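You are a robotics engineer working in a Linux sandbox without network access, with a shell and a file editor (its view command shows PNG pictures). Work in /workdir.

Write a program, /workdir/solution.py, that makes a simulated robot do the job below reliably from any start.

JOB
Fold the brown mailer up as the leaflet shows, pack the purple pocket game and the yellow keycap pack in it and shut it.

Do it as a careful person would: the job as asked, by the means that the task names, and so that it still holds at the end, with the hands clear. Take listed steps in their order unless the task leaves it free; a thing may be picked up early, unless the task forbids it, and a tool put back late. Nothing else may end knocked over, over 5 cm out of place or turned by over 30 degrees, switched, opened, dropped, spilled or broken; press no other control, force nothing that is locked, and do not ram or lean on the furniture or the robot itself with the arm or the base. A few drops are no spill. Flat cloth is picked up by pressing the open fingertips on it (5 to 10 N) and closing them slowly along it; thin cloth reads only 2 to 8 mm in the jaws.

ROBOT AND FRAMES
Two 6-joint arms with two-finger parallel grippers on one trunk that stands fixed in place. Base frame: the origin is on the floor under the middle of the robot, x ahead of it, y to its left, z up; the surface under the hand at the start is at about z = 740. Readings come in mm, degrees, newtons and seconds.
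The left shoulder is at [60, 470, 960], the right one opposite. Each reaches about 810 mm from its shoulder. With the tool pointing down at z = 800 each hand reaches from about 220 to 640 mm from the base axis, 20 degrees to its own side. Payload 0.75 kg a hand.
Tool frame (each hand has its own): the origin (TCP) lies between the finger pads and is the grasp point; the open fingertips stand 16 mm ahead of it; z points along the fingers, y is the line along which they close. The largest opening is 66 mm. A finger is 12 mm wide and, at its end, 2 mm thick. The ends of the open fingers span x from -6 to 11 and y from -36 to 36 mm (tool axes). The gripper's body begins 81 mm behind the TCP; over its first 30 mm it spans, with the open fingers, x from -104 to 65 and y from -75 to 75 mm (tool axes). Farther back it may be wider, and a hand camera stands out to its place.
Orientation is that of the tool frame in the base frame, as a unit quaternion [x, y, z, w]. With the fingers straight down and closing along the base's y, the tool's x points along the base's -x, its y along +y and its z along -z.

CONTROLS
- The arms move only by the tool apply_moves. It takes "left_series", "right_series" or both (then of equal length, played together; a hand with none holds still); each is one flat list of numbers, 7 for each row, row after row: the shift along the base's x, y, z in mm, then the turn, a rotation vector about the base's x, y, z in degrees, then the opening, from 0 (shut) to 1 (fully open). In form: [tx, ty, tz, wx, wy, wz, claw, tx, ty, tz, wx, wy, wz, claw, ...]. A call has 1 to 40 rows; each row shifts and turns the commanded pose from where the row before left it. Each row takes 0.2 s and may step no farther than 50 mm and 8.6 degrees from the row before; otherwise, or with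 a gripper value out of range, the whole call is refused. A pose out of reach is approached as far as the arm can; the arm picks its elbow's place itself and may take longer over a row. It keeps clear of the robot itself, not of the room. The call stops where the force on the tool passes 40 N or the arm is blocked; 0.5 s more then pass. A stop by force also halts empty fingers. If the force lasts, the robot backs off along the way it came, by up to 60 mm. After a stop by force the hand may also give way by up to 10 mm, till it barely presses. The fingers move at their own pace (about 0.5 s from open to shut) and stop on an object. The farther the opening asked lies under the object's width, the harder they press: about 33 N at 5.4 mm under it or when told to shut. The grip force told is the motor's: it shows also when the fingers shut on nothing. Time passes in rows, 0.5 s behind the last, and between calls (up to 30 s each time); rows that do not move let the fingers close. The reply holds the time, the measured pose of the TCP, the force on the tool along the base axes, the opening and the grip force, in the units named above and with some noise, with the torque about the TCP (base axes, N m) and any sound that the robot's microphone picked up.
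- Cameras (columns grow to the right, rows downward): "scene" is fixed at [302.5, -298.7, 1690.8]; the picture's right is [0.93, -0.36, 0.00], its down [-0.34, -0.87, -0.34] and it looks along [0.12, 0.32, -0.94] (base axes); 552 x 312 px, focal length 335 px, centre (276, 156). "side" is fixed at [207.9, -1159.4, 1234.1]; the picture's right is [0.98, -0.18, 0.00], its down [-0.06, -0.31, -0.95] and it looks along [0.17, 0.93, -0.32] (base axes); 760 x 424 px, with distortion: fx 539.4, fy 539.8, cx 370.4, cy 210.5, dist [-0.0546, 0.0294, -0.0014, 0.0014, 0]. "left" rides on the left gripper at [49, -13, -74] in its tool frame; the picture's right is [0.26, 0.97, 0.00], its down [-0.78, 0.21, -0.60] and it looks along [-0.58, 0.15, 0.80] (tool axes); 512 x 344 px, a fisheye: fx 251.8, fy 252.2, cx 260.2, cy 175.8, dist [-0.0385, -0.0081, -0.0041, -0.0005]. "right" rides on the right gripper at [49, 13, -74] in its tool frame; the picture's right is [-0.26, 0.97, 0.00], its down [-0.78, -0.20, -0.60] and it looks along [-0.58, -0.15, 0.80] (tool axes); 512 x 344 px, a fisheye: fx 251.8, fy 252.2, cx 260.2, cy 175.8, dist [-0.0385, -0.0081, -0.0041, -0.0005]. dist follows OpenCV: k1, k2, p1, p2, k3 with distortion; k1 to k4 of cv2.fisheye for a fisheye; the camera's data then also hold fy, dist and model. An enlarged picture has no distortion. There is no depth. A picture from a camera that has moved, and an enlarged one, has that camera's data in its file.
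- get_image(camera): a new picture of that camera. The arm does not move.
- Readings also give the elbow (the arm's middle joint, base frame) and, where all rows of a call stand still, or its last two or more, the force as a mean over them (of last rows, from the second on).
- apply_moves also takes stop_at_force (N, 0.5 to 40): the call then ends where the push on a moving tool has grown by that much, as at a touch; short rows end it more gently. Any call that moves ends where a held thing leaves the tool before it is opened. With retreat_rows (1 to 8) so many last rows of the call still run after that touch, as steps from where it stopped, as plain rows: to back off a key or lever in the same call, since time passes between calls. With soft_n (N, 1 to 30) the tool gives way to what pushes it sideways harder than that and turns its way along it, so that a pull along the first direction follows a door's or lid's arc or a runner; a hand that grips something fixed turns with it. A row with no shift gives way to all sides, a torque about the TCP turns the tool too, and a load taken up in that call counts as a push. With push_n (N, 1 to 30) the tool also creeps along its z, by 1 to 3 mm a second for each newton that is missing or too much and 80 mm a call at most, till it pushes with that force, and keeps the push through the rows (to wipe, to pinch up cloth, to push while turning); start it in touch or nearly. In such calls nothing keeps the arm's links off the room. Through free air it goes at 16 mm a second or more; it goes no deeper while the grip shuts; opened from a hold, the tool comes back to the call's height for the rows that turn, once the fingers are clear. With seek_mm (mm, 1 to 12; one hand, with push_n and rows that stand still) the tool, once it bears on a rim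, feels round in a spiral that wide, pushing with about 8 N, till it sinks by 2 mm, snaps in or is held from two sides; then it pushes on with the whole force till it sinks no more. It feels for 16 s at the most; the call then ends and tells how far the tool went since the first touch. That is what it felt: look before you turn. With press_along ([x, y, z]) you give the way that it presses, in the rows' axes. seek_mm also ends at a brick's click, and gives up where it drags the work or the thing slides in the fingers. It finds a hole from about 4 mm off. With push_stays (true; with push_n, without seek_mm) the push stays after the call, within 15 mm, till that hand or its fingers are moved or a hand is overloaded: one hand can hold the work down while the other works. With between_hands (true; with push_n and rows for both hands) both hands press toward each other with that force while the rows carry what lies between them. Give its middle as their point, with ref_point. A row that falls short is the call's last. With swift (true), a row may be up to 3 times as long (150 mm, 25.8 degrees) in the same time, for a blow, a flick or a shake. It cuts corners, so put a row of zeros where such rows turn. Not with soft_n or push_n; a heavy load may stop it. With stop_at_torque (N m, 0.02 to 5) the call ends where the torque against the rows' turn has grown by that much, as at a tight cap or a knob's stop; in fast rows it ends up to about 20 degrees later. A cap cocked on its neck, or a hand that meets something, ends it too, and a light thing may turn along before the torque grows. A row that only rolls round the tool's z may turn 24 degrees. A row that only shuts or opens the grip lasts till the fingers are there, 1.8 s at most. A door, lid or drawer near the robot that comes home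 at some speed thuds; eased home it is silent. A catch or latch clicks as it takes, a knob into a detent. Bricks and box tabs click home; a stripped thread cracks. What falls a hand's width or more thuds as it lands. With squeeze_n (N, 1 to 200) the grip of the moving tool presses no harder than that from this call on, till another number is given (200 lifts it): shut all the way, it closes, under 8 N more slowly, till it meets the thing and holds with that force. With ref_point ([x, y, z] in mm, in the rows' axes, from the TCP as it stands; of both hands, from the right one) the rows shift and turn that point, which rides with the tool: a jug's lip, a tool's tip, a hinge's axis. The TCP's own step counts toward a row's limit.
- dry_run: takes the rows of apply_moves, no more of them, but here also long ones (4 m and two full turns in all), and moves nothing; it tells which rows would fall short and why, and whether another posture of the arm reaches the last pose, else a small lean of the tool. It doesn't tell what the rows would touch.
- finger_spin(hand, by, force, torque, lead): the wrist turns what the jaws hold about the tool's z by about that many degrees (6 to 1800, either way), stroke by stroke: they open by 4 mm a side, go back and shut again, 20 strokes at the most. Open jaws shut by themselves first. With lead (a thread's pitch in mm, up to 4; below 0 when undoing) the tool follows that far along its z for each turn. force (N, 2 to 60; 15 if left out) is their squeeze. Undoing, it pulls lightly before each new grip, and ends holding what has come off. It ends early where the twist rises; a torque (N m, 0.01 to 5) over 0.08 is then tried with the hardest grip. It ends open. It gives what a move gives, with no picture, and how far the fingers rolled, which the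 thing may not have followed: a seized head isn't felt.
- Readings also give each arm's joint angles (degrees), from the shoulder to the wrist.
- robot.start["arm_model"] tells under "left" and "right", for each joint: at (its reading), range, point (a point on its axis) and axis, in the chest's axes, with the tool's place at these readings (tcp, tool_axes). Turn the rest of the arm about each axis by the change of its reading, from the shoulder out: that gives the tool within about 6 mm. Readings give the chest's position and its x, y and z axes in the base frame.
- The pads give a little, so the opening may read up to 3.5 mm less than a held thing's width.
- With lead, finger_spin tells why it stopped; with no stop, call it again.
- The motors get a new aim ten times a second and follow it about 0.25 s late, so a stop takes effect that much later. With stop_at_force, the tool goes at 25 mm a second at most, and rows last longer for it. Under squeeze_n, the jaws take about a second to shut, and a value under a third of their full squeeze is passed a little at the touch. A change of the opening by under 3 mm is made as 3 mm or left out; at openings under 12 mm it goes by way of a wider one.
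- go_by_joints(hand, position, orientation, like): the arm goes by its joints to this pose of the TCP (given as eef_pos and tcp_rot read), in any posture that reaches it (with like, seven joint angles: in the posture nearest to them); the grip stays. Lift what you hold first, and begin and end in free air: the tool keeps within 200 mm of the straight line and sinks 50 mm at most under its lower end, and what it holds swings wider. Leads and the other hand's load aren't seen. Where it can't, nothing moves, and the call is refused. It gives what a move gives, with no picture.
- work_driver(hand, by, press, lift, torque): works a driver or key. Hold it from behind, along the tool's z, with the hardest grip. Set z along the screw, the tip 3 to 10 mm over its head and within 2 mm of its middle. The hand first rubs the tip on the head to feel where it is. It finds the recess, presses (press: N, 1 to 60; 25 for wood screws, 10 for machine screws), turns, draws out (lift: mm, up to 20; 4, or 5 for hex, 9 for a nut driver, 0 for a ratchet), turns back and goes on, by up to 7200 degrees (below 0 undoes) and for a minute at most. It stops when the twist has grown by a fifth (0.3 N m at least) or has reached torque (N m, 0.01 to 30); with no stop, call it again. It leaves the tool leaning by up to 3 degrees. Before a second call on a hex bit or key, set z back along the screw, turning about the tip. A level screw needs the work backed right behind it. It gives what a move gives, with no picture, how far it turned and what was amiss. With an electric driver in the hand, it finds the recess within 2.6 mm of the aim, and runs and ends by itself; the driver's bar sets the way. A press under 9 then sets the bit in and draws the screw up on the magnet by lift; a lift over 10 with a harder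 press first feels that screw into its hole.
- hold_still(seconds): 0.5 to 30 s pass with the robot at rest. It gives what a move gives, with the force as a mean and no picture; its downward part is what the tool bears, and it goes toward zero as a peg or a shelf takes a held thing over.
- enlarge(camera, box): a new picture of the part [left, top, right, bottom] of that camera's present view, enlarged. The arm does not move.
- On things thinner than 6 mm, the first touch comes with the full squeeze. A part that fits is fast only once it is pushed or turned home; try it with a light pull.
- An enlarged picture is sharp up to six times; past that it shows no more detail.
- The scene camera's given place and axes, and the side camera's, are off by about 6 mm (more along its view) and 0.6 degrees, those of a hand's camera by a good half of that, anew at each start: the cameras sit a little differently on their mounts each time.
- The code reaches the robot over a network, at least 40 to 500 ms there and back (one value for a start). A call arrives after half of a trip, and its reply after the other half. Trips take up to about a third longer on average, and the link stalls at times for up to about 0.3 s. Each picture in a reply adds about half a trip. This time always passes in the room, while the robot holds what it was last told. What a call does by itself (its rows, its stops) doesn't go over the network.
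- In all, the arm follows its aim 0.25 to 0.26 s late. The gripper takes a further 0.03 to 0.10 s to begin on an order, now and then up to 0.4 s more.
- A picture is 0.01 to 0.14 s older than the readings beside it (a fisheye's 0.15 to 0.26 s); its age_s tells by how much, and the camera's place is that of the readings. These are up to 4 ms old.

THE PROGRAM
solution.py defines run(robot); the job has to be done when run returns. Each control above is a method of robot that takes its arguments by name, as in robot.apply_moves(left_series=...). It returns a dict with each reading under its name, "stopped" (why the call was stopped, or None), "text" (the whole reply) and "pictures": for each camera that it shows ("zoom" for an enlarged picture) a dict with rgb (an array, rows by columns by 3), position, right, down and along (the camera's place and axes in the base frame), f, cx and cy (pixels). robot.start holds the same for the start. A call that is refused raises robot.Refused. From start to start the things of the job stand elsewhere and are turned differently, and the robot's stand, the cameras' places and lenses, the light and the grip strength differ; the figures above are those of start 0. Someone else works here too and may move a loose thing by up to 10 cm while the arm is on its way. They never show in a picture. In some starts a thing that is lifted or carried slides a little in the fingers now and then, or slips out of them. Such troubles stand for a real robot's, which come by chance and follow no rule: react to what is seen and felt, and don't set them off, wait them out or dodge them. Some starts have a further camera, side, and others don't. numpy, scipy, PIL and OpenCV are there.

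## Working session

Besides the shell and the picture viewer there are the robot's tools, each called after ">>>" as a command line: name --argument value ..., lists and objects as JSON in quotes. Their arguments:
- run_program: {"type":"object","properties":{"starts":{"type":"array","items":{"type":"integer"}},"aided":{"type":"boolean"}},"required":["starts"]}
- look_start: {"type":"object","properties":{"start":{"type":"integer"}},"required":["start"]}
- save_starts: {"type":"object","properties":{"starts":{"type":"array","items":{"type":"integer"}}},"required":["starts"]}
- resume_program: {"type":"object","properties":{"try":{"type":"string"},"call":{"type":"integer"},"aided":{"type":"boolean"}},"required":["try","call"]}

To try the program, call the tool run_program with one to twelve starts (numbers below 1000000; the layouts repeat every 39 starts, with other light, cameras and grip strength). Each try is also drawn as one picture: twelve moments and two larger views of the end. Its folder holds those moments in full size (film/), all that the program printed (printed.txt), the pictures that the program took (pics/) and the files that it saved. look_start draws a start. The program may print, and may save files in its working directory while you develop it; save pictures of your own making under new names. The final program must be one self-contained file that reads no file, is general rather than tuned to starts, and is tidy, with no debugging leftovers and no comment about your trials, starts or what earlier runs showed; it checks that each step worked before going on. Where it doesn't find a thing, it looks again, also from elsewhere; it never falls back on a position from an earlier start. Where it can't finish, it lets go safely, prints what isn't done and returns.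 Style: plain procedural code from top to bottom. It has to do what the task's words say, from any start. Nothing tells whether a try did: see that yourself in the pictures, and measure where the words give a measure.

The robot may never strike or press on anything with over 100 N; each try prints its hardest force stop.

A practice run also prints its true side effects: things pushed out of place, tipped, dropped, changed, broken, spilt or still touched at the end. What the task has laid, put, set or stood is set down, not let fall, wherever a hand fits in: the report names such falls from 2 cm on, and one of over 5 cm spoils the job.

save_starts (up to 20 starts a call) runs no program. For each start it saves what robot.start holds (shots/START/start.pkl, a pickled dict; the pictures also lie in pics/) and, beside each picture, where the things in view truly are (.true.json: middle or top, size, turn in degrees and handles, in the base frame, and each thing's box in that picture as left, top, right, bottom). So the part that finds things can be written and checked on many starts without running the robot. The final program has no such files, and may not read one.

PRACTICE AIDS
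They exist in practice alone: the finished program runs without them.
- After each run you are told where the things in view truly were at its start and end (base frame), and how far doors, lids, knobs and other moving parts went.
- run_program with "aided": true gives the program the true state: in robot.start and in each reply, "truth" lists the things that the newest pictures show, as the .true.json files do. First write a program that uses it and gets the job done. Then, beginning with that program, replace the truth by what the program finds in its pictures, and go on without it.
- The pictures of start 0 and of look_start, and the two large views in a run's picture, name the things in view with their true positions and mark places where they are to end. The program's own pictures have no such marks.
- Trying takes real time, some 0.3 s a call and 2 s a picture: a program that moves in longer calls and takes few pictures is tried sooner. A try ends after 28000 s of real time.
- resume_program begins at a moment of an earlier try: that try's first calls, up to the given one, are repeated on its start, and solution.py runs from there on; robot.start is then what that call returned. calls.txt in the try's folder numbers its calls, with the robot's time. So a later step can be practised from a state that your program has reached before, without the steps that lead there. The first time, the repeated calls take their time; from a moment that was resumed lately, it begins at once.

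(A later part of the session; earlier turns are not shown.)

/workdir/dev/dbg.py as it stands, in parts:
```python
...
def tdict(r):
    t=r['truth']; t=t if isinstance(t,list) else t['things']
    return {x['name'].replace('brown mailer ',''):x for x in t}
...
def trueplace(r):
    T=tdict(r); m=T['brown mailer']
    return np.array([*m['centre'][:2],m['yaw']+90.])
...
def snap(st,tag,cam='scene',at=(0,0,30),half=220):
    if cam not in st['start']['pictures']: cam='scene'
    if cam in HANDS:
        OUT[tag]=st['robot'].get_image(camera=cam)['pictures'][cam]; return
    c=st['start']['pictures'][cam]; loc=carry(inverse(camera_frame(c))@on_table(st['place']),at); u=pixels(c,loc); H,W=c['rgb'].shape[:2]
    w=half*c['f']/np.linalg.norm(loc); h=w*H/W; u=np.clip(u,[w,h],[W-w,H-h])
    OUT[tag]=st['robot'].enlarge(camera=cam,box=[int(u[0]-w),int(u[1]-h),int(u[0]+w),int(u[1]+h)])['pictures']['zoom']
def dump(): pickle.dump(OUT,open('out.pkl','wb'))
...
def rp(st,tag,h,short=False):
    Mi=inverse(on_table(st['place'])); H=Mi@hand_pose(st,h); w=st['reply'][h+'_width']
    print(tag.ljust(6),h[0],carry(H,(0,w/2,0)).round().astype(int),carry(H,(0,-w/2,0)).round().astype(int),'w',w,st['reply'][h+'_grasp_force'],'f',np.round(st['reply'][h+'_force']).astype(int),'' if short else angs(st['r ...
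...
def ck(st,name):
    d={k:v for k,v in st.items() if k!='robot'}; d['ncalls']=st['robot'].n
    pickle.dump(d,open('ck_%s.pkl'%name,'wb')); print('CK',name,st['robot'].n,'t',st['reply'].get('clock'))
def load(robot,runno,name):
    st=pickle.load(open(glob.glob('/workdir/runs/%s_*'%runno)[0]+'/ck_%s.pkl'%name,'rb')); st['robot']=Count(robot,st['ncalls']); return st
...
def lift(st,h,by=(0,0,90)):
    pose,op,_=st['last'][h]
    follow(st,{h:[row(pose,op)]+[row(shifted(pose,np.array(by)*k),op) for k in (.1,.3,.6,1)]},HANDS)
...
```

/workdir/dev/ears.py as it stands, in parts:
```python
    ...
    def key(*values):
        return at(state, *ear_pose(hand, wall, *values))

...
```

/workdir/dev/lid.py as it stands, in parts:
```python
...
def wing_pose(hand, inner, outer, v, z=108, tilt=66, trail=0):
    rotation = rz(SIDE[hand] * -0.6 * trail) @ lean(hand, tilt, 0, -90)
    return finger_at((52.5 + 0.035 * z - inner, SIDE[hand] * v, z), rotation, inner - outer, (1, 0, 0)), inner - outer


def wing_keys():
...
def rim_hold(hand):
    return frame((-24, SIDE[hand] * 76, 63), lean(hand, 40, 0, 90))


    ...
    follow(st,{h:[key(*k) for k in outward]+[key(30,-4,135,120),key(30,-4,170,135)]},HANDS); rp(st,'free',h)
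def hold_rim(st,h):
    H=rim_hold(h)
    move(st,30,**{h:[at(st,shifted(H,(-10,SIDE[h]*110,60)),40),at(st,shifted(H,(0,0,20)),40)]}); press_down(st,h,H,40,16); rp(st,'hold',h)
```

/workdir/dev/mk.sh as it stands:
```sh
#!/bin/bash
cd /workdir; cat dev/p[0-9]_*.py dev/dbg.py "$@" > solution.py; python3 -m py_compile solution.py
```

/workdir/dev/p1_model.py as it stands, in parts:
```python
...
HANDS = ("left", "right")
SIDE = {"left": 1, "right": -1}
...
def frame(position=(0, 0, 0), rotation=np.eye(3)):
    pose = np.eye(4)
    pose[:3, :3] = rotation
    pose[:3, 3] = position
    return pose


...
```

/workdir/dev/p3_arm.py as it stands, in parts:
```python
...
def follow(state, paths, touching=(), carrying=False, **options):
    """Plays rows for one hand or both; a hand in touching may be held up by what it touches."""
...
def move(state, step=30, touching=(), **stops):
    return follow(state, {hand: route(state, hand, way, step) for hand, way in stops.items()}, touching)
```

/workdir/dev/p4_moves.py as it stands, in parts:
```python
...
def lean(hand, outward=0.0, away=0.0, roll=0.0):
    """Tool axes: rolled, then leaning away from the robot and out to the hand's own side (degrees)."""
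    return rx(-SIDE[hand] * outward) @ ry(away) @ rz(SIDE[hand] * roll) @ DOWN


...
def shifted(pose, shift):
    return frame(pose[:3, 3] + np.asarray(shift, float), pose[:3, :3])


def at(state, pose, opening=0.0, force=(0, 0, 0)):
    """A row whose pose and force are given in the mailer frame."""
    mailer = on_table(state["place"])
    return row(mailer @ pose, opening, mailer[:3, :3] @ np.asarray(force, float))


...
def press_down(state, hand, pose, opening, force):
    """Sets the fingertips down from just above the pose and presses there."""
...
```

```bash
cd /workdir/dev; cat dbg.py; cat geo.py; cat t.py; cat ears.py; cat side.py
```

```text
import pickle
OUT={}
def tdict(r):
    t=r['truth']; t=t if isinstance(t,list) else t['things']
    return {x['name'].replace('brown mailer ',''):x for x in t}
SHORT={'front wall':'F','back wall':'B','lid':'L','tuck flap':'T'}
for _h in('left','right'):
    for _n,_s in(('front ear','fe'),('back ear','be'),('outer wall','o'),('wall top','t'),('inner wall','i'),('lid wing','w')): SHORT[_h+' '+_n]=_h[0]+_s
def angs(r):
    if 'truth' not in r: return ''
    T=tdict(r); m=T.get('brown mailer',{})
    return '[%d] %s %s t%s '%(len(T),np.array(m.get('centre',[0])).astype(int),m.get('yaw',-90)+90,m.get('tilt'))+' '.join('%s:%d'%(s,T[n]['now']) for n,s in SHORT.items() if n in T and abs(T[n]['now'])>0.6)
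def trueplace(r):
    T=tdict(r); m=T['brown mailer']
    return np.array([*m['centre'][:2],m['yaw']+90.])
def rep(st,tag):
    Mi=inverse(on_table(st['place']))
    print(tag.ljust(8),*[h[0].upper()+str(carry(Mi,hand_pose(st,h)[:3,3]).round().astype(int))+'f'+str(np.round(st['reply'][h+'_force']).astype(int)) for h in HANDS],angs(st['reply']),'STOP '+st['reply']['stopped'][:60] if st['reply']['stopped'] else '')
def snap(st,tag,cam='scene',at=(0,0,30),half=220):
    if cam not in st['start']['pictures']: cam='scene'
    if cam in HANDS:
        OUT[tag]=st['robot'].get_image(camera=cam)['pictures'][cam]; return
    c=st['start']['pictures'][cam]; loc=carry(inverse(camera_frame(c))@on_table(st['place']),at); u=pixels(c,loc); H,W=c['rgb'].shape[:2]
    w=half*c['f']/np.linalg.norm(loc); h=w*H/W; u=np.clip(u,[w,h],[W-w,H-h])
    OUT[tag]=st['robot'].enlarge(camera=cam,box=[int(u[0]-w),int(u[1]-h),int(u[0]+w),int(u[1]+h)])['pictures']['zoom']
def dump(): pickle.dump(OUT,open('out.pkl','wb'))
def setup20(robot):
    st=new_state(robot); st['place']=np.array([316,-14.1,1.7])
    st['offset']={'left':np.array([-.2,.8,-1.1,-.2,2,-2.3]),'right':np.array([-1.3,.3,-.4,3.3,1.2,.3])}
    return st
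def P(st,u,v,z,R=np.eye(3)): return on_table(st['place'])@frame((u,v,z),R@DOWN)
def wait(st,s): st['reply']=st['robot'].hold_still(seconds=s)
np.set_printoptions(suppress=True,linewidth=200)
def rp(st,tag,h,short=False):
    Mi=inverse(on_table(st['place'])); H=Mi@hand_pose(st,h); w=st['reply'][h+'_width']
    print(tag.ljust(6),h[0],carry(H,(0,w/2,0)).round().astype(int),carry(H,(0,-w/2,0)).round().astype(int),'w',w,st['reply'][h+'_grasp_force'],'f',np.round(st['reply'][h+'_force']).astype(int),'' if short else angs(st['reply']),st['reply']['stopped'] or '')
import glob,os
class Count:
    def __init__(s,robot,n=0): s.r=robot; s.n=n; s.start=robot.start; s.Refused=robot.Refused
    def __getattr__(s,name):
        f=getattr(s.r,name)
        def g(**k):
            s.n+=1; return f(**k)
        return g
def ck(st,name):
    d={k:v for k,v in st.items() if k!='robot'}; d['ncalls']=st['robot'].n
    pickle.dump(d,open('ck_%s.pkl'%name,'wb')); print('CK',name,st['robot'].n,'t',st['reply'].get('clock'))
def load(robot,runno,name):
    st=pickle.load(open(glob.glob('/workdir/runs/%s_*'%runno)[0]+'/ck_%s.pkl'%name,'rb')); st['robot']=Count(robot,st['ncalls']); return st
def now(st,name):
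  try: return now_(st,name)
  except KeyError: return '?'
def now_(st,name): return tdict(st['reply'])[name.replace('wing','lid wing').replace('inner','inner wall')+(' wall' if name in('front','back') else '')]['now']
def tips(st,h,outward):
    H=inverse(on_table(st['place']))@hand_pose(st,h); w=st['reply'][h+'_width']; sg=np.sign(H[:3,1]@outward)
    return ' '.join('(%.1f %.1f)'%(q@outward,q[2]) for q in (carry(H,(0,-sg*w/2,0)),carry(H,(0,sg*w/2,0))))
def lift(st,h,by=(0,0,90)):
    pose,op,_=st['last'][h]
    follow(st,{h:[row(pose,op)]+[row(shifted(pose,np.array(by)*k),op) for k in (.1,.3,.6,1)]},HANDS)
def sound(st):
    t=st['reply']['text']; return ' '.join(l for l in t.split('\n') if 'sound' in l.lower() or 'click' in l.lower())
def miss(st,h,tag):
    ch=st['chain'][h]; q=read_joints(st,h); w=solve_joints(ch,st['last'][h][0],q+st['offset'][h])-st['offset'][h]
    print(tag,(q-w).round(2),q.round(),(hand_pose(st,h)[:3,3]-st['last'][h][0][:3,3]).round(1),st['reply'][h+'_force'],st['reply']['stopped'])
def prose(st): return ' | '.join(l for l in st['reply']['text'].split('\n') if not re.match(r'(left|right|chest|clock)[_ :]',l))
import pickle,sys,glob,itertools
from scipy.spatial import ConvexHull,cKDTree
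for _f in sorted(glob.glob('/workdir/dev/p[0-9]_*.py')): exec(open(_f).read())
np.set_printoptions(suppress=True,linewidth=200,precision=1)
def box(x,y,d): return np.array([(a,b,-c) for a in x for b in y for c in d],float)
def pieces(hand,w):
    P={}
    for s in (1,-1):
        v=[]
        for d,xl,xh,yi,yo in ((0,-5,7,0,1.5),(56,-23,24,4.4,26),(76,-30,30,6,28),(95,-30,30,7,28)):
            v+=[(x,s*(w/2+y),-d) for x in(xl,xh) for y in(yi,yo)]
        P['f%+d'%s]=np.array(v,float)
    P['rail']=np.vstack([box((-31,31),(-25,25),(95,114)),box((-18,18),(-74,74),(95,114))])
    c=-13*SIDE[hand]
    P['cam']=box((43,65),(c-10,c+10),(86,106)); P['stalk']=box((25,50),(c-4,c+4),(96,106))
    P['prop']=box((-90,-25),(-15,15),(120,152))
    P['house']=np.vstack([box((-104,-80),(-22,22),(100,150)),box((-130,-100),(-22,22),(115,160))])
    P['base']=box((-32,32),(-32,32),(114,216))
    return P
def cloud(V,step=7):
    h=ConvexHull(V); out=[]
    for s in h.simplices:
        a,b,c=V[s]; n=int(max(np.linalg.norm(a-b),np.linalg.norm(a-c),np.linalg.norm(b-c))/step)+1
        out+=[a+(b-a)*i/n+(c-a)*j/n for i in range(n+1) for j in range(n+1-i)]
    out=np.array(out); _,k=np.unique(np.round(out/(step*.6)),axis=0,return_index=True); return np.vstack([V,out[k]])
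_C={}
def hand_cloud(hand,w):
    if hand not in _C:
        P=pieces(hand,0); cl={k:cloud(v,4 if k[0]=='f' else 9) for k,v in P.items()}
        _C[hand]=(np.vstack(list(cl.values())),np.concatenate([[k]*len(v) for k,v in cl.items()]))
    p,n=_C[hand]; p=p.copy(); p[n=='f+1',1]+=w/2; p[n=='f-1',1]-=w/2; return p,n
def panel_dist(pts,name,pose):
    L=carry(inverse(pose),pts); O=PANELS[name][3]; a=O[None]; e=(np.roll(O,-1,0)-O)[None]; d=L[:,None,:2]-a
    t=np.clip((d*e).sum(-1)/(e*e).sum(-1),0,1); dist=np.linalg.norm(d-t[...,None]*e,axis=-1).min(1)
    cr=((d[...,1]<0)!=(d[...,1]-e[...,1]<0))&(d[...,0]<e[...,0]*d[...,1]/np.where(e[...,1]==0,1e-9,e[...,1]))
    dist[cr.sum(1)%2==1]=0
    return np.hypot(dist,np.maximum(np.abs(L[:,2]-1.5)-1.5,0))
class _R: start=pickle.load(open('/workdir/shots/20/start.pkl','rb'))
ST=new_state(_R)
def joints(hand,pose,q=None):
    ch=ST['chain'][hand]; q=posture(ch,pose)
    T,_,pts=forward(ch,q); return q,np.linalg.norm(T[:3,3]-pose[:3,3])+np.linalg.norm(turn_vector(T[:3,:3]@pose[:3,:3].T)),pts
def arm_cloud(hand,pose,w,q=None):
    q,err,pts=joints(hand,pose,q); p,n=hand_cloud(hand,w)
    return q,err,carry(pose,p),n,np.linspace(pts[2],pts[4],16)
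def check(M,folds,poses,skip=(),tipskip=14):
    """poses: hand->(pose in base, opening). returns dict of clearances"""
    out={}; A={}
    for h,(pose,w) in poses.items():
        q,err,p,n,fore=A[h]=arm_cloud(h,pose,w); loc=hand_cloud(h,w)[0]; far=loc[:,2]<-tipskip
        out[h[0]+' ik']=round(err,1); out[h[0]+' q']=q.round().astype(int).tolist()
        out[h[0]+' table']=round(p[far,2].min()-TABLE)
        out[h[0]+' beam']=round(np.hypot(np.maximum(p[:,0]-178,0),np.maximum(p[:,2]-833,0)).min())
        near=[]
        for name,f in panel_frames(folds).items():
            if name in skip or abs(f[2,2]-1)<1e-6 and abs(f[2,3])<1e-6: continue
            d=panel_dist(p[far],name,M@f); k=d.argmin(); near.append((round(d[k]),name,str(n[far][k])))
        out[h[0]+' near']=sorted(near)[:3]
    if len(A)==2:
        a,b=A['left'],A['right']; t=cKDTree(b[2])
        out['hands']=round(min(t.query(a[2])[0].min(),t.query(a[4])[0].min()-35,cKDTree(a[2]).query(b[4])[0].min()-35,cKDTree(a[4]).query(b[4])[0].min()-70))
    return out
def draw(M,folds,poses,views=((0,0),(90,0),(0,90)),scale=.9,size=(400,330),title=''):
    ims=[]
    for az,el in views:
        R=np.array([[0,-1,0],[0,0,-1],[1,0,0.]])@ry(-el)@rz(-az); c=M[:3,3]+[0,0,100]
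        im=np.full((size[1],size[0],3),255,np.uint8); items=[]
        for name,f in panel_frames(folds).items():
            O=PANELS[name][3]; V=carry(M@f,np.vstack([np.c_[O,0*O[:,0]],np.c_[O,0*O[:,0]+3]])); sh=.6+.4*abs((M@f)[:3,2]@[.3,.5,.8]); items.append((V,(110*sh,170*sh,220*sh)))
        items.append((np.array([(x,y,z) for x in(100,178) for y in(-300,300) for z in(760,833)],float),(215,215,215)))
        for h,(pose,w) in poses.items():
            for k,V in pieces(h,w).items(): items.append((carry(pose,V),(200,120,90) if h=='left' else (90,160,90)))
            pts=joints(h,pose)[2]; items.append((np.vstack([p+box((-25,25),(-25,25),(-25,25)) for p in(pts[2],pts[4])]),(170,170,170)))
        for V,col in sorted(items,key=lambda it:-((it[0].mean(0)-c)@R.T)[2]):
            uv=(((V-c)@R.T)[:,:2]*scale+np.array(size)/2).astype(np.int32); H=cv2.convexHull(uv); o=im.copy(); cv2.fillConvexPoly(o,H,col); im=cv2.addWeighted(o,.6,im,.4,0); cv2.polylines(im,[H],True,(40,40,40),1,cv2.LINE_AA)
        cv2.putText(im,title,(4,14),0,.45,(0,0,255),1); ims.append(im)
    return np.hstack(ims)

def brief(c):
    return ' '.join('%s=%s'%(k,v if 'near' not in k else [(a,b.replace('left','l').replace('right','r'),d) for a,b,d in v[:2]]) for k,v in c.items() if not (k.endswith('ik') and v<1) and not (k.endswith('beam') and v>30) and not (k.endswith('table') and v>12))
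exec(open('/workdir/dev/geo.py').read()); exec(open('/workdir/dev/lid.py').read())
M=on_table((385,0,0)); F={'front':88,'back':88}
for k in HANDS: F.update({k+' front ear':89.5,k+' back ear':89.5,k+' outer':90,k+' top':80,k+' inner':99})
h='left';o='right'
for z,w in ((8,66),(25,54),(83,56)): print('pack',brief(check(M,F,{h:(M@frame((4,0,z),lean(h,0,-14,180)),w)})))
print('flap',brief(check(M,{**F,'flap':122},{h:(M@flap_grip(h,0,122,17),3)},skip=['flap'])))
F['flap']=70
for d in ((0,0,0),(0,0,1),(0,0,20),(-10,-110,60)): print(brief(check(M,{**F,o+" wing":93*(d[2]==0)},{o:(M@shifted(rim_hold(o),d),24)},skip=['front'])))
for hh in HANDS: F[hh+' wing']=92
for k in ((0,0,66,5,30),(20,0,66,0,20),(48,-7,66,0,0)):
    p,op=lid_pose(h,*k); print('lid',k,brief(check(M,{**F,'lid':k[0]},{h:(M@p,op)})))
for k in ((48,70,38),(52,112,28),(64,112,22),(70,108,16)):
    p,op=corner_pose(h,*k); print('corner',k,round(op),brief(check(M,{**F,'lid':k[0],'flap':k[1]},{h:(M@p,op)})))
def ear_pose(hand, wall, inner, outer, v, z=38, tilt=66, trail=0):
    """Jaws from the side; the fingertips stand inner and outer mm inside the wall's middle plane."""
    sign, yaw = {"front": (-1, 7 + 0.4 * trail), "back": (1, -0.6 * trail)}[wall]
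    rotation = rz(SIDE[hand] * yaw) @ lean(hand, tilt, 0, -90)
    return finger_at((sign * (52.5 - inner), SIDE[hand] * v, z), rotation, inner - outer, (sign, 0, 0)), inner - outer


def ear_keys():
    keys = []
    for angle in range(-30, 91, 10):
        radius, height, tilt, trail, opening = (np.interp(angle, (35, 90), ends) for ends in
                                                ((41, 33), (17, 38), (50, 66), (15, 0), (20, 48)))
        inner = radius * np.sin(np.radians(angle))
        keys.append((inner, inner - opening, 81.5 + radius * np.cos(np.radians(angle)), height, tilt, trail))
    return keys


def fold_ear(state, hand, wall):
    def key(*values):
        return at(state, *ear_pose(hand, wall, *values))

    arc = ear_keys()
    move(state, **{hand: [key(-22, -42, 165, 60, 50, 15), key(-22, -42, 125, 20, 50, 15)]}); state['robot'].get_image(camera='scene')
    follow(state, {hand: [key(*k) for k in arc[:9]]}, HANDS)
    follow(state, {hand: [key(*k) for k in arc[9:]]}, HANDS)
    inward = steps(arc[-1][:3], (31, -14, 70), (25, -6, 60), (19, -1.5, 53), (12.3, -1.5, 52), count=3)
    follow(state, {hand: [key(*k) for k in inward]}, HANDS); rp(state,'pinch',hand)
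    rest(state, 4)
    outward = steps(inward[-1], (26, -1.5, 56), (33, -1.5, 72), (33, -1.5, 84), (30, -4, 110), count=3)
    follow(state, {hand: [key(*k) for k in outward] + [key(30, -4, 140, 50), key(30, -4, 170, 70)]}, HANDS); rp(state,'free',hand)


def side_pose(hand, upper, opening, tilt):
    """The upper, later inner, fingertip stands at (v, z) of the hand's own side."""
    s = SIDE[hand]
    rotation = lean(hand, tilt, np.interp(tilt, (8, 18, 30), (-30, -20, -8)))
    point = (np.interp(tilt, (2, 7), (5, -1)), s * upper[0], upper[1])
    return finger_at(point, rotation, opening, rx(-s * tilt) @ (0, s, 0)), opening


def inner_spot(outer, top, inner, along):
    """(v, z) of a point on the inner wall's outer face, that far from its crease."""
    frames = panel_frames({"left outer": outer, "left top": top, "left inner": inner})
    return carry(frames["left inner"], (0, 147.1 + along, 0))[1:]


def carry_pose(hand, outer, top, inner, opening, tilt):
    """The upper finger bears the inner wall's free edge, and further on its face."""
    slope = np.radians(max(outer + top + inner, 113 - tilt))
    tip = inner_spot(outer, top, inner, 54.6) - 12 * np.array([np.cos(slope), np.sin(slope)])
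    return side_pose(hand, tip, opening, tilt)


def roll_pose(hand, top, inner, along, tilt):
    """One fingertip backs the outer wall, the other bears on the inner wall."""
    upper = inner_spot(90, top, inner, along)
    return side_pose(hand, upper, (84.7 - upper[0]) / np.cos(np.radians(tilt)), tilt)


CARRY_KEYS = [(0, 1, 15, 0, 48), (3, 5, 21, 0, 50), (15, 9, 24, 0, 54), (35, 14, 28, 10, 56), (60, 23, 32, 45, 52),
              (80, 31, 36, 60, 45), (88, 40, 38, 56, 32)]
ROLL_KEYS = [(48, 40, 40, 24), (68, 40, 37, 15), (88, 40, 37, 7), (94, 50, 44, 2), (85, 80, 42, 2), (72, 108, 42, 2)]


def floor_hold(hand):
    return frame((-4, SIDE[hand] * 97, 3.5), lean(hand, -2.5, -8, 180))


def hold_floor(st,h,force=22):
    H=floor_hold(h)
    move(st,30,**{h:[at(st,shifted(H,(0,SIDE[h]*30,120)),60),at(st,shifted(H,(0,0,70)),60)]}); press_down(st,h,H,60,force); rp(st,'hold',h)


def roll_side(st,h):
    s=SIDE[h]; R=lean(h,0,-3,180)
    move(st,30,**{h:[at(st,frame((-10,s*185,100),R),66)]})
    hook(st,h,h+' inner',(0,s*201.7),R,29,gap=6)
    S=lambda v,z,op,t: at(st,*side_pose(h,(v,z),op,t))
    C=lambda *k: at(st,*carry_pose(h,*k))
    Q=lambda *k: at(st,*roll_pose(h,*k))
    move(st,30,**{h:[at(st,frame((-10,s*200,100),R),0),S(215,70,0,46),S(212,12,0,46)]}); st['robot'].get_image(camera='scene')
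    K=CARRY_KEYS
    follow(st,{h:[S(*k) for k in steps((212,12,0,46),(207,5,0,47),(196,4,0,48),count=3)]+[C(*k) for k in steps(*K[:4],count=4)]},HANDS); rp(st,'35',h)
    follow(st,{h:[C(*k) for k in steps(*K[3:],count=5)]},HANDS); rp(st,'88',h)
    K=ROLL_KEYS
    follow(st,{h:[Q(*K[0])]+[Q(*k) for k in steps(*K[:4],count=4)]},HANDS); rp(st,'144',h)
    pose=roll_pose(h,*K[-1])[0]
    follow(st,{h:[Q(*k) for k in steps(*K[3:],count=5)]+[at(st,pose,0)]*3},HANDS); rp(st,'pinch',h)
    for f in (14,22,28):
        follow(st,{h:[at(st,shifted(pose,(0,0,-3)),0,(0,0,-f*k)) for k in (.6,.8,1,1)]},HANDS); rp(st,'f%d'%f,h)
        if 'click' in st['reply']['text']: print(st['reply'].get('heard')); break
    follow(st,{h:[at(st,pose,0)]+[at(st,pose,24)]*2+[at(st,shifted(pose,(0,0,z)),24) for z in (8,25,45,65,85)]},HANDS); rp(st,'free',h)
```

```bash
cd /workdir; cat runs/059_start20/printed.txt | cut -c1-260; ls runs/059_start20 runs/059_start20/pics; cat dev/mont.py; ls start0/pics
```

```text
at     l [104 246   7] [ 48 213   7] w 65.5 0.1 f [-5  3  0]  
grip   l [101 243   7] [ 53 215   6] w 55.5 13.4 f [-2  2  1]  
over   l [  0 -26  83] [ 0 29 83] w 55.5 12.6 f [ 0  2 -1]  
down   l [  3 -28   9] [ 3 27  9] w 55.5 12.5 f [0 1 1]  
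at     r [ -36 -355    4] [  10 -402    3] w 65.9 0.0 f [ 2  1 -1]  
grip   r [ -26 -360    4] [   3 -391    4] w 42.8 12.8 f [7 4 4]  
over   r [ -2 -19  83] [-2 23 84] w 42.8 12.6 f [-2 -4  0]  
down   r [  5 -21  23] [ 5 21 23] w 42.8 12.9 f [-5 -9 -1]  
packed   L[-29 200 115]f[1 0 0] R[ -29 -199  112]f[ 1  1 -1] [16] [382  -2 741] 5.0 t0 F:89 lo:89 lt:80 li:98 lw:0 rfe:89 rbe:89 ro:89 rt:80 ri:98 rw:4 
CK a 162 t 487.0
hold   r [ -6 -77  60] [-45 -77  60] w 39.7 0.1 f [ 2  3 12] [16] [382  -2 742] 5.0 t0 F:89 B:89 lo:89 lt:80 lw:0 rfe:89 rbe:89 ro:89 rt:84 ri:94 rw:4 
pinch  l [ 57  52 179] [ 60  52 179] w 2.5 10.0 f [ 3 -1  0] [16] [382  -2 742] 5.0 t0 F:89 B:89 L:-2 T:0 lt:80 lw:0 rfe:89 rbe:89 ro:89 rt:84 ri:94 rw:4 
top    l [ 39  52 148] [ 38  52 150] w 2.5 7.8 f [ 0 -1 -1] [16] [382  -3 741] 5.0 t0 F:89 L:0 T:119 lt:80 li:98 lw:0 rfe:89 rbe:89 ro:89 rt:84 ri:94 rw:4 
free   l [ -7 128 171] [  2 128 196] w 26.4 0.1 f [ 0  0 -1] [16] [382  -3 741] 5.0 t0 F:89 B:89 T:69 lt:80 lw:0 rfe:89 rbe:89 ro:89 rt:84 ri:94 rw:4 
CK b 173 t 537.0
40     l [64 96 91] [41 99 91] w 23.0 0.0 f [ 6  1 -2] [16] [381  -2 743] 6.0 t1 F:89 L:5 lo:89 lt:80 li:98 lw:14 rfe:89 rbe:89 ro:90 rt:84 ri:94 rw:4 
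90     l [ 71  75 107] [ 23  75 107] w 48.1 0.0 f [ 1  0 -2] [16] [362   4 742] 18.0 t0 F:89 B:91 L:3 T:68 lt:80 lw:2 rfe:89 rbe:89 ro:89 rt:84 ri:94 rw:4 
pinch  l [ 59  45 108] [ 46  45 108] w 12.7 0.1 f [3 0 0] [16] [367   2 742] 15.0 t0 F:89 B:91 L:2 T:68 lt:80 lw:7 rfe:89 rbe:89 ro:90 rt:84 ri:94 rw:4 
free   l [ 60 170 134] [ 25 170 134] w 35.3 0.0 f [ 2  0 -1] [16] [360   4 742] 19.0 t0 F:89 B:90 L:1 T:68 lt:80 lw:1 rfe:89 rbe:89 ro:89 rt:84 ri:94 rw:4 
CK c 180 t 561.1
runs/059_start20:
calls.txt
ck_a.pkl
ck_b.pkl
ck_c.pkl
film
film.png
out.pkl
pics
printed.txt
solution.py

runs/059_start20/pics:
216_zoom.json
216_zoom.png
224_scene.json
224_scene.png
231_scene.json
231_scene.png
237_zoom.json
237_zoom.png
import pickle,numpy as np,cv2,sys,glob
d=sorted(glob.glob('/workdir/runs/*'))[-1] if sys.argv[1]=='last' else glob.glob('/workdir/runs/%s_*'%sys.argv[1])[0]
o=pickle.load(open(d+'/out.pkl','rb'))
nc=int(sys.argv[2]); w=int(sys.argv[3]); keys=sys.argv[4:] or [k for k in o if isinstance(o[k],dict) and 'rgb' in o[k]]
ims=[]
for k in keys:
    im=o[k]['rgb']; h=int(w*0.6); s=min(w/im.shape[1],h/im.shape[0]); im=cv2.resize(im,None,fx=s,fy=s,interpolation=cv2.INTER_AREA)
    c=np.zeros((h,w,3),np.uint8); c[:im.shape[0],:im.shape[1]]=im[:h,:w]
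    cv2.putText(c,k,(4,16),0,0.55,(255,0,0),2); ims.append(c)
while len(ims)%nc: ims.append(0*ims[0])
cv2.imwrite('/workdir/dev/m.png',np.vstack([np.hstack(ims[i:i+nc]) for i in range(0,len(ims),nc)])[:,:,::-1])
000_left.json
000_left.png
000_right.json
000_right.png
000_scene.json
000_scene.png
000_side.json
000_side.png
```

View /workdir/runs/059_start20/film.png

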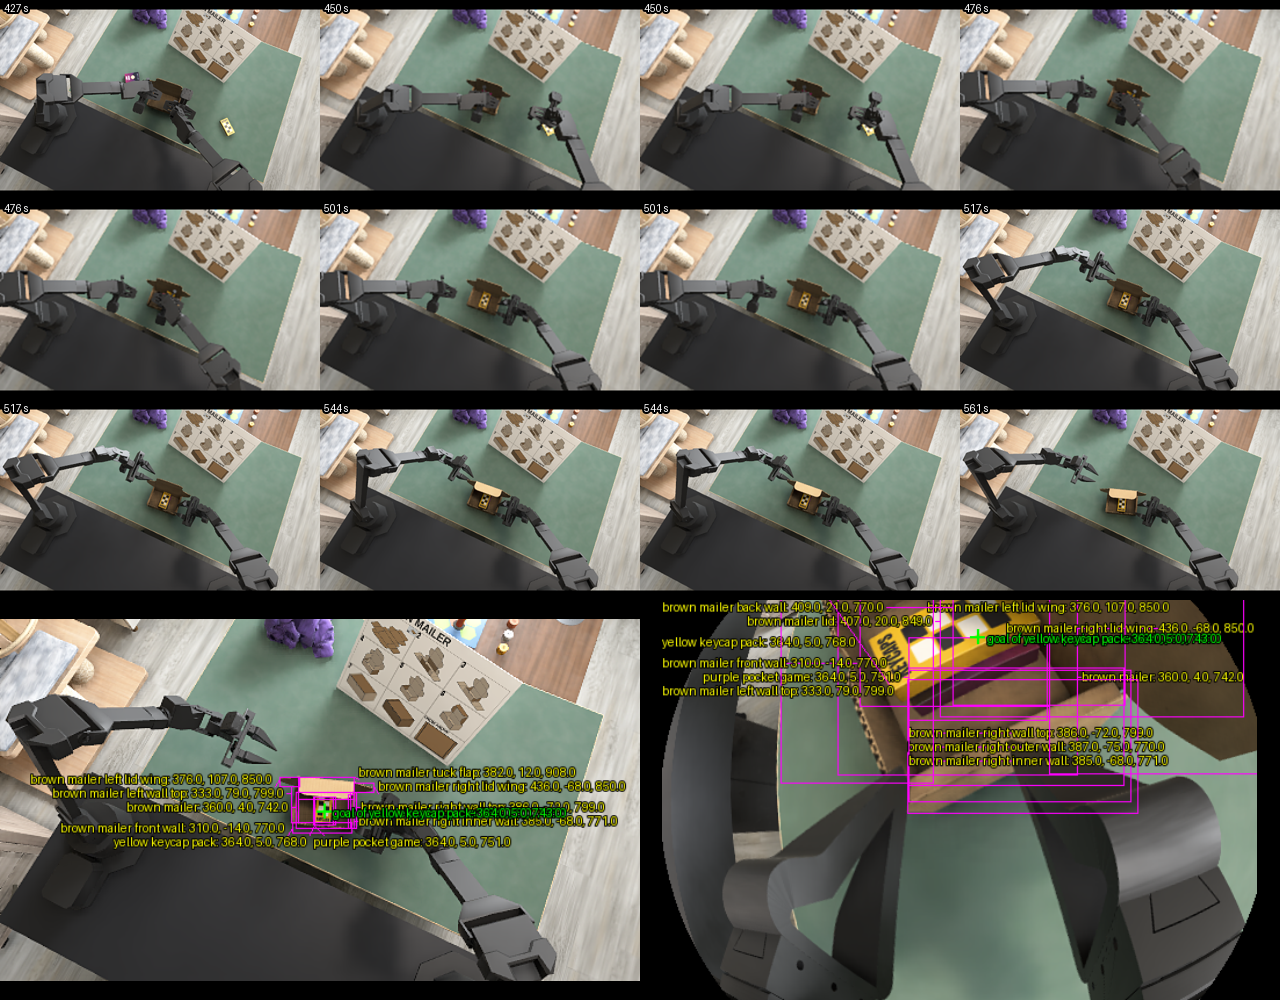

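```bash
cd /workdir; python3 dev/mont.py 059 2 700; cat dev/p2_vision.py
```

```text
# ---------------------------------------------------------------- finding the mailer in pictures

def prepare(picture, camera):
    """A picture with its camera's frame and the colour channel that tells card from table."""
    rgb = cv2.GaussianBlur(picture["rgb"].astype(np.float32), (0, 0), 0.8)
    return {"picture": picture, "camera": camera, "rgb": rgb, "tint": tint(rgb)}


def silhouette(view, to_camera, folds):
    """Mask of the mailer as the camera would see it, at twice the picture's size."""
    height, width = view["tint"].shape
    mask = np.zeros((2 * height, 2 * width), np.uint8)
    for name, pose in panel_frames(folds).items():
        outline = PANELS[name][3]
        steps = np.linspace(0, 1, 6, endpoint=False)[None, :, None]
        dense = (outline[:, None] + (np.roll(outline, -1, 0) - outline)[:, None] * steps).reshape(-1, 2)
        for z in (0, CARD / 2, CARD):
            local = carry(to_camera @ pose, np.column_stack([dense, np.full(len(dense), z)]))
            corners = np.clip(pixels(view["picture"], local), -5000, 5000) * 2 + 0.5
            cv2.fillPoly(mask, [np.round(corners * 8).astype(np.int32)], 1, shift=3)
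    if all(abs(angle) < 20 for name, angle in folds.items() if "outer" in name):
        for slot in SLOTS:
            hole = np.ones_like(mask)
            for z in (0, CARD):
                local = carry(to_camera, np.column_stack([slot, np.full(4, z)]))
                corners = np.clip(pixels(view["picture"], local), -5000, 5000) * 2 + 0.5
                hole &= cv2.fillPoly(np.zeros_like(mask), [np.round(corners * 8).astype(np.int32)], 1, shift=3)
    return mask


def outline_matches(view, to_camera, folds, reach):
    """Pairs points of the model's silhouette with the card-to-table edges near them."""
    picture = view["picture"]
    height, width = view["tint"].shape
    mask = silhouette(view, to_camera, folds)
    names, points, spots, normals = [], [], [], []
    for name, pose in panel_frames(folds).items():
        rim, tangent = RIMS[name]
        local = carry(to_camera @ pose, rim)
        spot = pixels(picture, local)
        along = pixels(picture, carry(to_camera @ pose, rim + tangent)) - spot
        normal = along[:, ::-1] * [1, -1] / (np.linalg.norm(along, axis=1, keepdims=True) + 1e-9)
        covered = [sample(mask, ((spot + normal * d) * 2 + 0.5)[None])[0] > 0 for d in (1.0, 3.0, -1.0, -3.0)]
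        outward, inward = ~(covered[0] | covered[1]), ~(covered[2] | covered[3])
        normal[inward] *= -1
        keep = (outward != inward) & (local[:, 2] > 15)
        keep &= (spot > 3).all(1) & (spot < [width - 4, height - 4]).all(1)
        other = (spot.reshape(-1, 2, 2)[:, ::-1].reshape(-1, 2) - spot)
        keep &= (other * normal).sum(1) <= 0
        names += [name] * int(keep.sum())
        points.append(rim[keep]), spots.append(spot[keep]), normals.append(normal[keep])
    names, points, spots, normals = np.array(names), np.vstack(points), np.vstack(spots), np.vstack(normals)
    if not len(points):
        return names, points, spots, normals, 0
    steps = np.arange(-reach - 3, reach + 3.01, 0.5)
    line = sample(view["tint"], spots[:, None] + normals[:, None] * steps[None, :, None])
    inside, outside = line[:, :-12], line[:, 12:]
    middle, span = view.get("levels", (0.0, 0.16))
    clear = np.minimum(inside - middle, middle - outside) > 0.22 * span
    half = (inside + outside) / 2
    before, after = line[:, 6:-6] - half, line[:, 7:-5] - half
    crossing = clear & (before >= 0) & (after < 0)
    offsets = steps[6:-6] + 0.5 * before / np.where(crossing, before - after, 1)
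    best = np.where(crossing, np.abs(offsets), np.inf).argmin(1)
    rows = np.arange(len(best))
    found = crossing[rows, best]
    targets = spots + normals * offsets[rows, best][:, None]
    return names[found], points[found], targets[found], normals[found], len(found)


def learn_levels(view, to_camera, folds):
    """Tint halfway between card and table in this picture, and the step between them."""
    mask = silhouette(view, to_camera, folds)[::2, ::2]
    near = cv2.dilate(mask, np.ones((41, 41), np.uint8)) > 0
    values = view["tint"][near & (view["rgb"].sum(-1) > 150)]
    if len(values) > 200:
        low, high = np.percentile(values, [8, 88])
        view["levels"] = ((low + high) / 2, max(high - low, 0.09))


def fit_outline(views, pose_of, folds_of, guess, spread, reaches):
    """Least squares of the silhouettes in all views; pose_of(x, k) takes the mailer into camera k."""
    guess, spread = np.array(guess, float), np.array(spread, float)
    x = guess.copy()
    for k, view in enumerate(views):
        learn_levels(view, pose_of(x, k), folds_of(x))
    for reach in reaches:
        matches = [outline_matches(view, pose_of(x, k), folds_of(x), reach) for k, view in enumerate(views)]

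        def misses(y):
            frames = panel_frames(folds_of(y))
            parts = [np.zeros(0)]
            for k, (names, points, targets, normals, _) in enumerate(matches):
                local, to_camera = np.zeros_like(points), pose_of(y, k)
                for name in set(names):
                    local[names == name] = carry(to_camera @ frames[name], points[names == name])
                parts.append(((pixels(views[k]["picture"], local) - targets) * normals).sum(1))
            return np.concatenate(parts)

        miss = misses(x)
        slope = np.column_stack([(misses(x + step) - miss) / 0.02 for step in 0.02 * np.eye(len(x))])
        move, scale = np.zeros(len(x)), max(0.8, reach / 4)
        for _ in range(6):
            weight = 1 / (1 + ((miss + slope @ move) / scale) ** 2) ** 2 / (2 * scale) ** 2
            normal = slope.T @ (slope * weight[:, None]) + np.diag(spread ** -2)
            move = -np.linalg.solve(normal, slope.T @ (weight * miss) + (x - guess) / spread ** 2)
        x = x + move
    close = np.abs(misses(x)) < 1.2
    names = np.concatenate([m[0] for m in matches]).astype(str)
    return {"x": x, "error": np.sqrt(np.diag(np.linalg.inv(normal))), "information": normal,
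            "hits": int(close.sum()), "tried": sum(m[4] for m in matches), "names": names[close],
            "rms": float(np.sqrt(np.mean(misses(x)[close] ** 2))) if close.any() else 9.0}


def top_view(view, centre, half, cell, height):
    """The picture laid out on a level plane: rows along x, columns along y."""
    steps = np.arange(-half, half + cell / 2, cell)
    xs, ys = np.meshgrid(centre[0] + steps, centre[1] + steps, indexing="ij")
    local = carry(inverse(view["camera"]), np.stack([xs, ys, np.full_like(xs, height)], -1))
    spots = pixels(view["picture"], local)
    spots[local[..., 2] < 0.3 * np.linalg.norm(local, axis=-1)] = -9
    return sample(view["rgb"], spots)


def search_blank(view, centre, slack, yaws):
    """Best (x, y, yaw) of the flat blank by its colour, and how much of it was seen (0 to 1)."""
    cell, size = 4.0, 70
    top = top_view(view, centre, slack + size * cell, cell, TABLE + CARD)
    shade = tint(top)
    bright = top.sum(-1) > 120
    middle = np.mean(np.percentile(shade[bright], [15, 92])) if bright.sum() > 100 else 0.0
    votes = (np.clip((shade - middle) / 0.04, -1, 1) * bright).astype(np.float32)
    best = (-np.inf, None)
    for yaw in yaws:
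        shape = np.zeros((2 * size + 1,) * 2, np.uint8)
        for panel in PANELS.values():
            corners = (panel[3] @ rz(yaw)[:2, :2].T / cell + size)[:, ::-1]
            cv2.fillPoly(shape, [np.round(corners * 8).astype(np.int32)], 1, shift=3)
        stencil = 2.0 * shape - cv2.dilate(shape, np.ones((11, 11), np.uint8))
        scores = cv2.matchTemplate(votes, stencil.astype(np.float32), cv2.TM_CCORR) / np.abs(stencil).sum()
        row, column = np.unravel_index(scores.argmax(), scores.shape)
        if scores[row, column] > best[0]:
            place = (centre[0] - slack + row * cell, centre[1] - slack + column * cell, yaw)
            best = (float(scores[row, column]), np.array(place, float))
    return best[1], best[0]
```

View /workdir/dev/m.png

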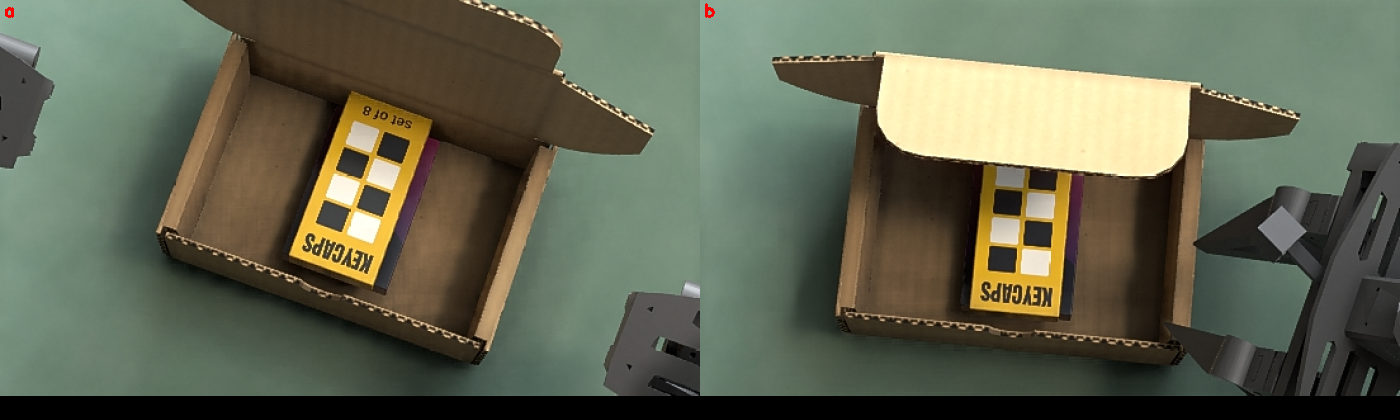

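```bash
cd /workdir
python3 - <<'E'
import re
s=open('dev/lid.py').read()
s=s.replace('''    return frame((-24, SIDE[hand] * 76, 63), lean(hand, 40, 0, 90))''','''    return frame((-12, SIDE[hand] * 76, 63), lean(hand, 40, 0, 90))''')
s=s[:s.index('def hold_rim')]+'''def hold_rim(st,h,force=24):
    H=rim_hold(h)
    move(st,30,**{h:[at(st,shifted(H,(-10,SIDE[h]*110,60)),58),at(st,shifted(H,(0,0,20)),58)]}); press_down(st,h,H,58,force); rp(st,'hold',h)
'''
open('dev/lid.py','w').write(s)
E
cat > dev/e27.py <<'E'
def fine(st,*names):
    T=tdict(st['reply']); return ' '.join('%s=%.1f'%(n,T[n]['now']) for n in names if n in T)
def run(robot):
    st=load(robot,'059','b')
    try:
        st['place']=trueplace(st['reply'])
        lift(st,'right',(0,-20,40)); hold_rim(st,'right'); hold_rim(st,'left'); lift(st,'left',(0,60,60)); rp(st,'off','left')
        st['place']=trueplace(st['reply']); ck(st,'a')
        h='left'; key=lambda *k: at(st,*wing_pose(h,*k)); arc=wing_keys()
        move(st,30,**{h:[key(-14,-34,190,125,60,15),key(-14,-34,135,95,60,15),key(-14,-34,102,91,60,15)]}); snap(st,'0','side',(50,75,70),70)
        for k in range(1,11,2):
            follow(st,{h:[key(*q) for q in arc[k-1:k+1]]},HANDS); rp(st,str(k*10-10),h)
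            if k in (5,9): snap(st,'s%d'%k,'side',(50,75,70),70); snap(st,'c%d'%k,'scene',(50,75,70),70)
    finally: dump()
E
dev/mk.sh dev/side.py dev/ears.py dev/lid.py dev/e27.py
```

```text
(no output)
```

>>> resume_program --try "059_start20" --call 173 --aided true

```text
start 20: the program ran to its end; ended at 572 s after 17 calls; force stops 0; side effects: mailer left dust is still touched; mailer right roll is still touched; mailer right dust is still touched; picture: runs/060_start20/film.png
truly, at the start (base frame, mm): brown mailer middle [316.0, -14.0, 741.0], turned -88.0 degrees; purple pocket game middle [437.0, 232.0, 748.0], turned 35.0 degrees; brown mailer inside top [320.0, -14.0, 743.0], turned -88.0 degrees; yellow keycap pack middle [402.0, -379.0, 748.0], turned -41.0 degrees; brown mailer left outer wall middle [313.0, 98.0, 741.0], turned to -0.0 degrees (shut 90.0, open 0.0); brown mailer left wall top middle [312.0, 130.0, 741.0], turned to 0.0 degrees (shut 90.0, open 0.0); brown mailer left inner wall middle [311.0, 161.0, 741.0], turned to 0.0 degrees (shut 90.0, open 0.0); brown mailer left back ear middle [392.0, 91.0, 741.0], turned to 0.0 degrees (shut 90.0, open 0.0); brown mailer right inner wall middle [321.0, -189.0, 741.0], turned to 0.0 degrees (shut 90.0, open 0.0); brown mailer left front ear middle [233.0, 86.0, 741.0], turned to -0.0 degrees (shut 90.0, open 0.0); brown mailer right wall top middle [320.0, -158.0, 741.0], turned to 0.0 degrees (shut 90.0, open 0.0); brown mailer right back ear middle [399.0, -115.0, 741.0], turned to 0.0 degrees (shut 90.0, open 0.0); brown mailer back wall middle [397.0, -12.0, 741.0], turned to -0.0 degrees (shut 90.0, open 0.0); brown mailer left lid wing middle [474.0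, 83.0, 741.0], turned to 0.0 degrees (shut 90.0, open 0.0); brown mailer right outer wall middle [319.0, -126.0, 741.0], turned to -0.0 degrees (shut 90.0, open 0.0); brown mailer right lid wing middle [480.0, -102.0, 741.0], turned to 0.0 degrees (shut 90.0, open 0.0)
truly, at the end (base frame, mm): brown mailer middle [381.0, -4.0, 746.0], turned -85.0 degrees; purple pocket game middle [386.0, -5.0, 756.0], turned -85.0 degrees; brown mailer inside top [385.0, -4.0, 747.0], turned -85.0 degrees; yellow keycap pack middle [386.0, -4.0, 773.0], turned 95.0 degrees; brown mailer right wall top middle [388.0, -86.0, 798.0], turned to 94.4 degrees (shut 90.0, open 0.0); brown mailer left lid wing middle [404.0, 79.0, 857.0], turned to 48.1 degrees (shut 90.0, open 0.0); brown mailer right outer wall middle [388.0, -88.0, 770.0], turned to 90.4 degrees (shut 90.0, open 0.0); brown mailer right inner wall middle [388.0, -81.0, 770.0], turned to 84.8 degrees (shut 90.0, open 0.0); brown mailer right front ear middle [359.0, -88.0, 769.0], turned to 90.0 degrees (shut 90.0, open 0.0); brown mailer right back ear middle [417.0, -82.0, 768.0], turned to 90.0 degrees (shut 90.0, open 0.0); brown mailer right lid wing middle [436.0, -98.0, 849.0], turned to 0.3 degrees (shut 90.0, open 0.0); brown mailer left wall top middle [373.0, 73.0, 807.0], turned to 80.9 degrees (shut 90.0, open 0.0); brown mailer left back ear middle [402.0, 77.0, 776.0], turned to 89.5 degrees (shut 90.0, open 0.0); brown mailer left outer wall middle [373.0, 77.0, 779.0], turned to 89.6 degrees (shut 90.0, open 0.0); brown mailer left inner wall middle [373.0, 70.0, 780.0], turned to 98.3 degrees (shut 90.0, open 0.0); brown mailer lid middle [427.0, -5.0, 853.0], turned to 3.7 degrees (shut 90.0, open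 0.0)
truly, parts that move: brown mailer left outer wall turns from 90 (shut) to 0 (open) degrees: -0 at the start, -0 to 89.6 on the way, 89.6 at the end; brown mailer left wall top turns from 90 (shut) to 0 (open) degrees: 0 at the start, 0 to 80.9 on the way, 80.9 at the end; brown mailer left inner wall turns from 90 (shut) to 0 (open) degrees: 0 at the start, 0 to 98.4 on the way, 98.3 at the end; brown mailer left back ear turns from 90 (shut) to 0 (open) degrees: 0 at the start, 0 to 89.5 on the way, 89.5 at the end; brown mailer right inner wall turns from 90 (shut) to 0 (open) degrees: 0 at the start, 0 to 98.5 on the way, 84.8 at the end; brown mailer left front ear turns from 90 (shut) to 0 (open) degrees: -0 at the start, -0 to -0 on the way, -0 at the end; brown mailer right wall top turns from 90 (shut) to 0 (open) degrees: 0 at the start, 0 to 94.9 on the way, 94.4 at the end; brown mailer right back ear turns from 90 (shut) to 0 (open) degrees: 0 at the start, 0 to 90 on the way, 90 at the end
hold   r [ 16 -79  59] [-42 -78  59] w 57.8 0.0 f [ 3  4 18] [16] [383  -3 744] 4.0 t2 F:89 B:89 T:68 lt:80 lw:0 rfe:89 rbe:89 ro:89 rt:94 ri:85 rw:4 
hold   l [-41  78  60] [18 80 59] w 58.5 0.9 f [ 3 -5 17] [16] [382  -4 741] 4.0 t0 F:89 lo:89 lt:80 li:98 lw:0 rfe:89 rbe:89 ro:89 rt:94 ri:84 rw:4 
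off    l [-37 135 122] [ 21 135 122] w 58.3 0.1 f [ 4 -1  0] [16] [382  -4 742] 4.0 t0 F:89 B:89 lo:89 lt:80 lw:0 rfe:89 rbe:89 ro:89 rt:94 ri:84 rw:4 
CK a 179 t 555.7
0      l [ 76 100  89] [ 56 103  89] w 20.3 0.1 f [ 0  1 -1] [16] [382  -5 742] 4.0 t1 F:89 L:1 lo:89 lt:80 li:98 lw:4 rfe:89 rbe:89 ro:89 rt:94 ri:84 rw:4 
20     l [ 68 100  88] [ 48 103  88] w 20.1 0.0 f [ 0  2 -1] [16] [382  -5 742] 4.0 t1 F:89 L:2 lo:89 lt:80 li:98 lw:11 rfe:89 rbe:89 ro:89 rt:94 ri:84 rw:3 
40     l [64 98 90] [ 42 101  90] w 23.0 0.1 f [ 2  1 -1] [16] [382  -5 743] 5.0 t1 F:89 L:3 lo:89 lt:80 li:98 lw:16 rfe:89 rbe:89 ro:89 rt:94 ri:84 
60     l [67 92 96] [35 95 96] w 32.5 0.0 f [ 3  3 -2] [16] [381  -4 745] 5.0 t2 F:89 L:3 lo:89 lt:80 li:98 lw:28 rfe:90 rbe:90 ro:90 rt:94 ri:84 rw:0 
80     l [ 72  84 102] [ 30  85 102] w 42.2 0.1 f [ 2  3 -2] [16] [381  -4 746] 5.0 t3 F:89 L:3 lo:89 lt:80 li:98 lw:48 rfe:90 rbe:90 ro:90 rt:94 ri:84
```

```bash
cd /workdir; python3 dev/mont.py 060 3 520
```

```text
(no output)
```

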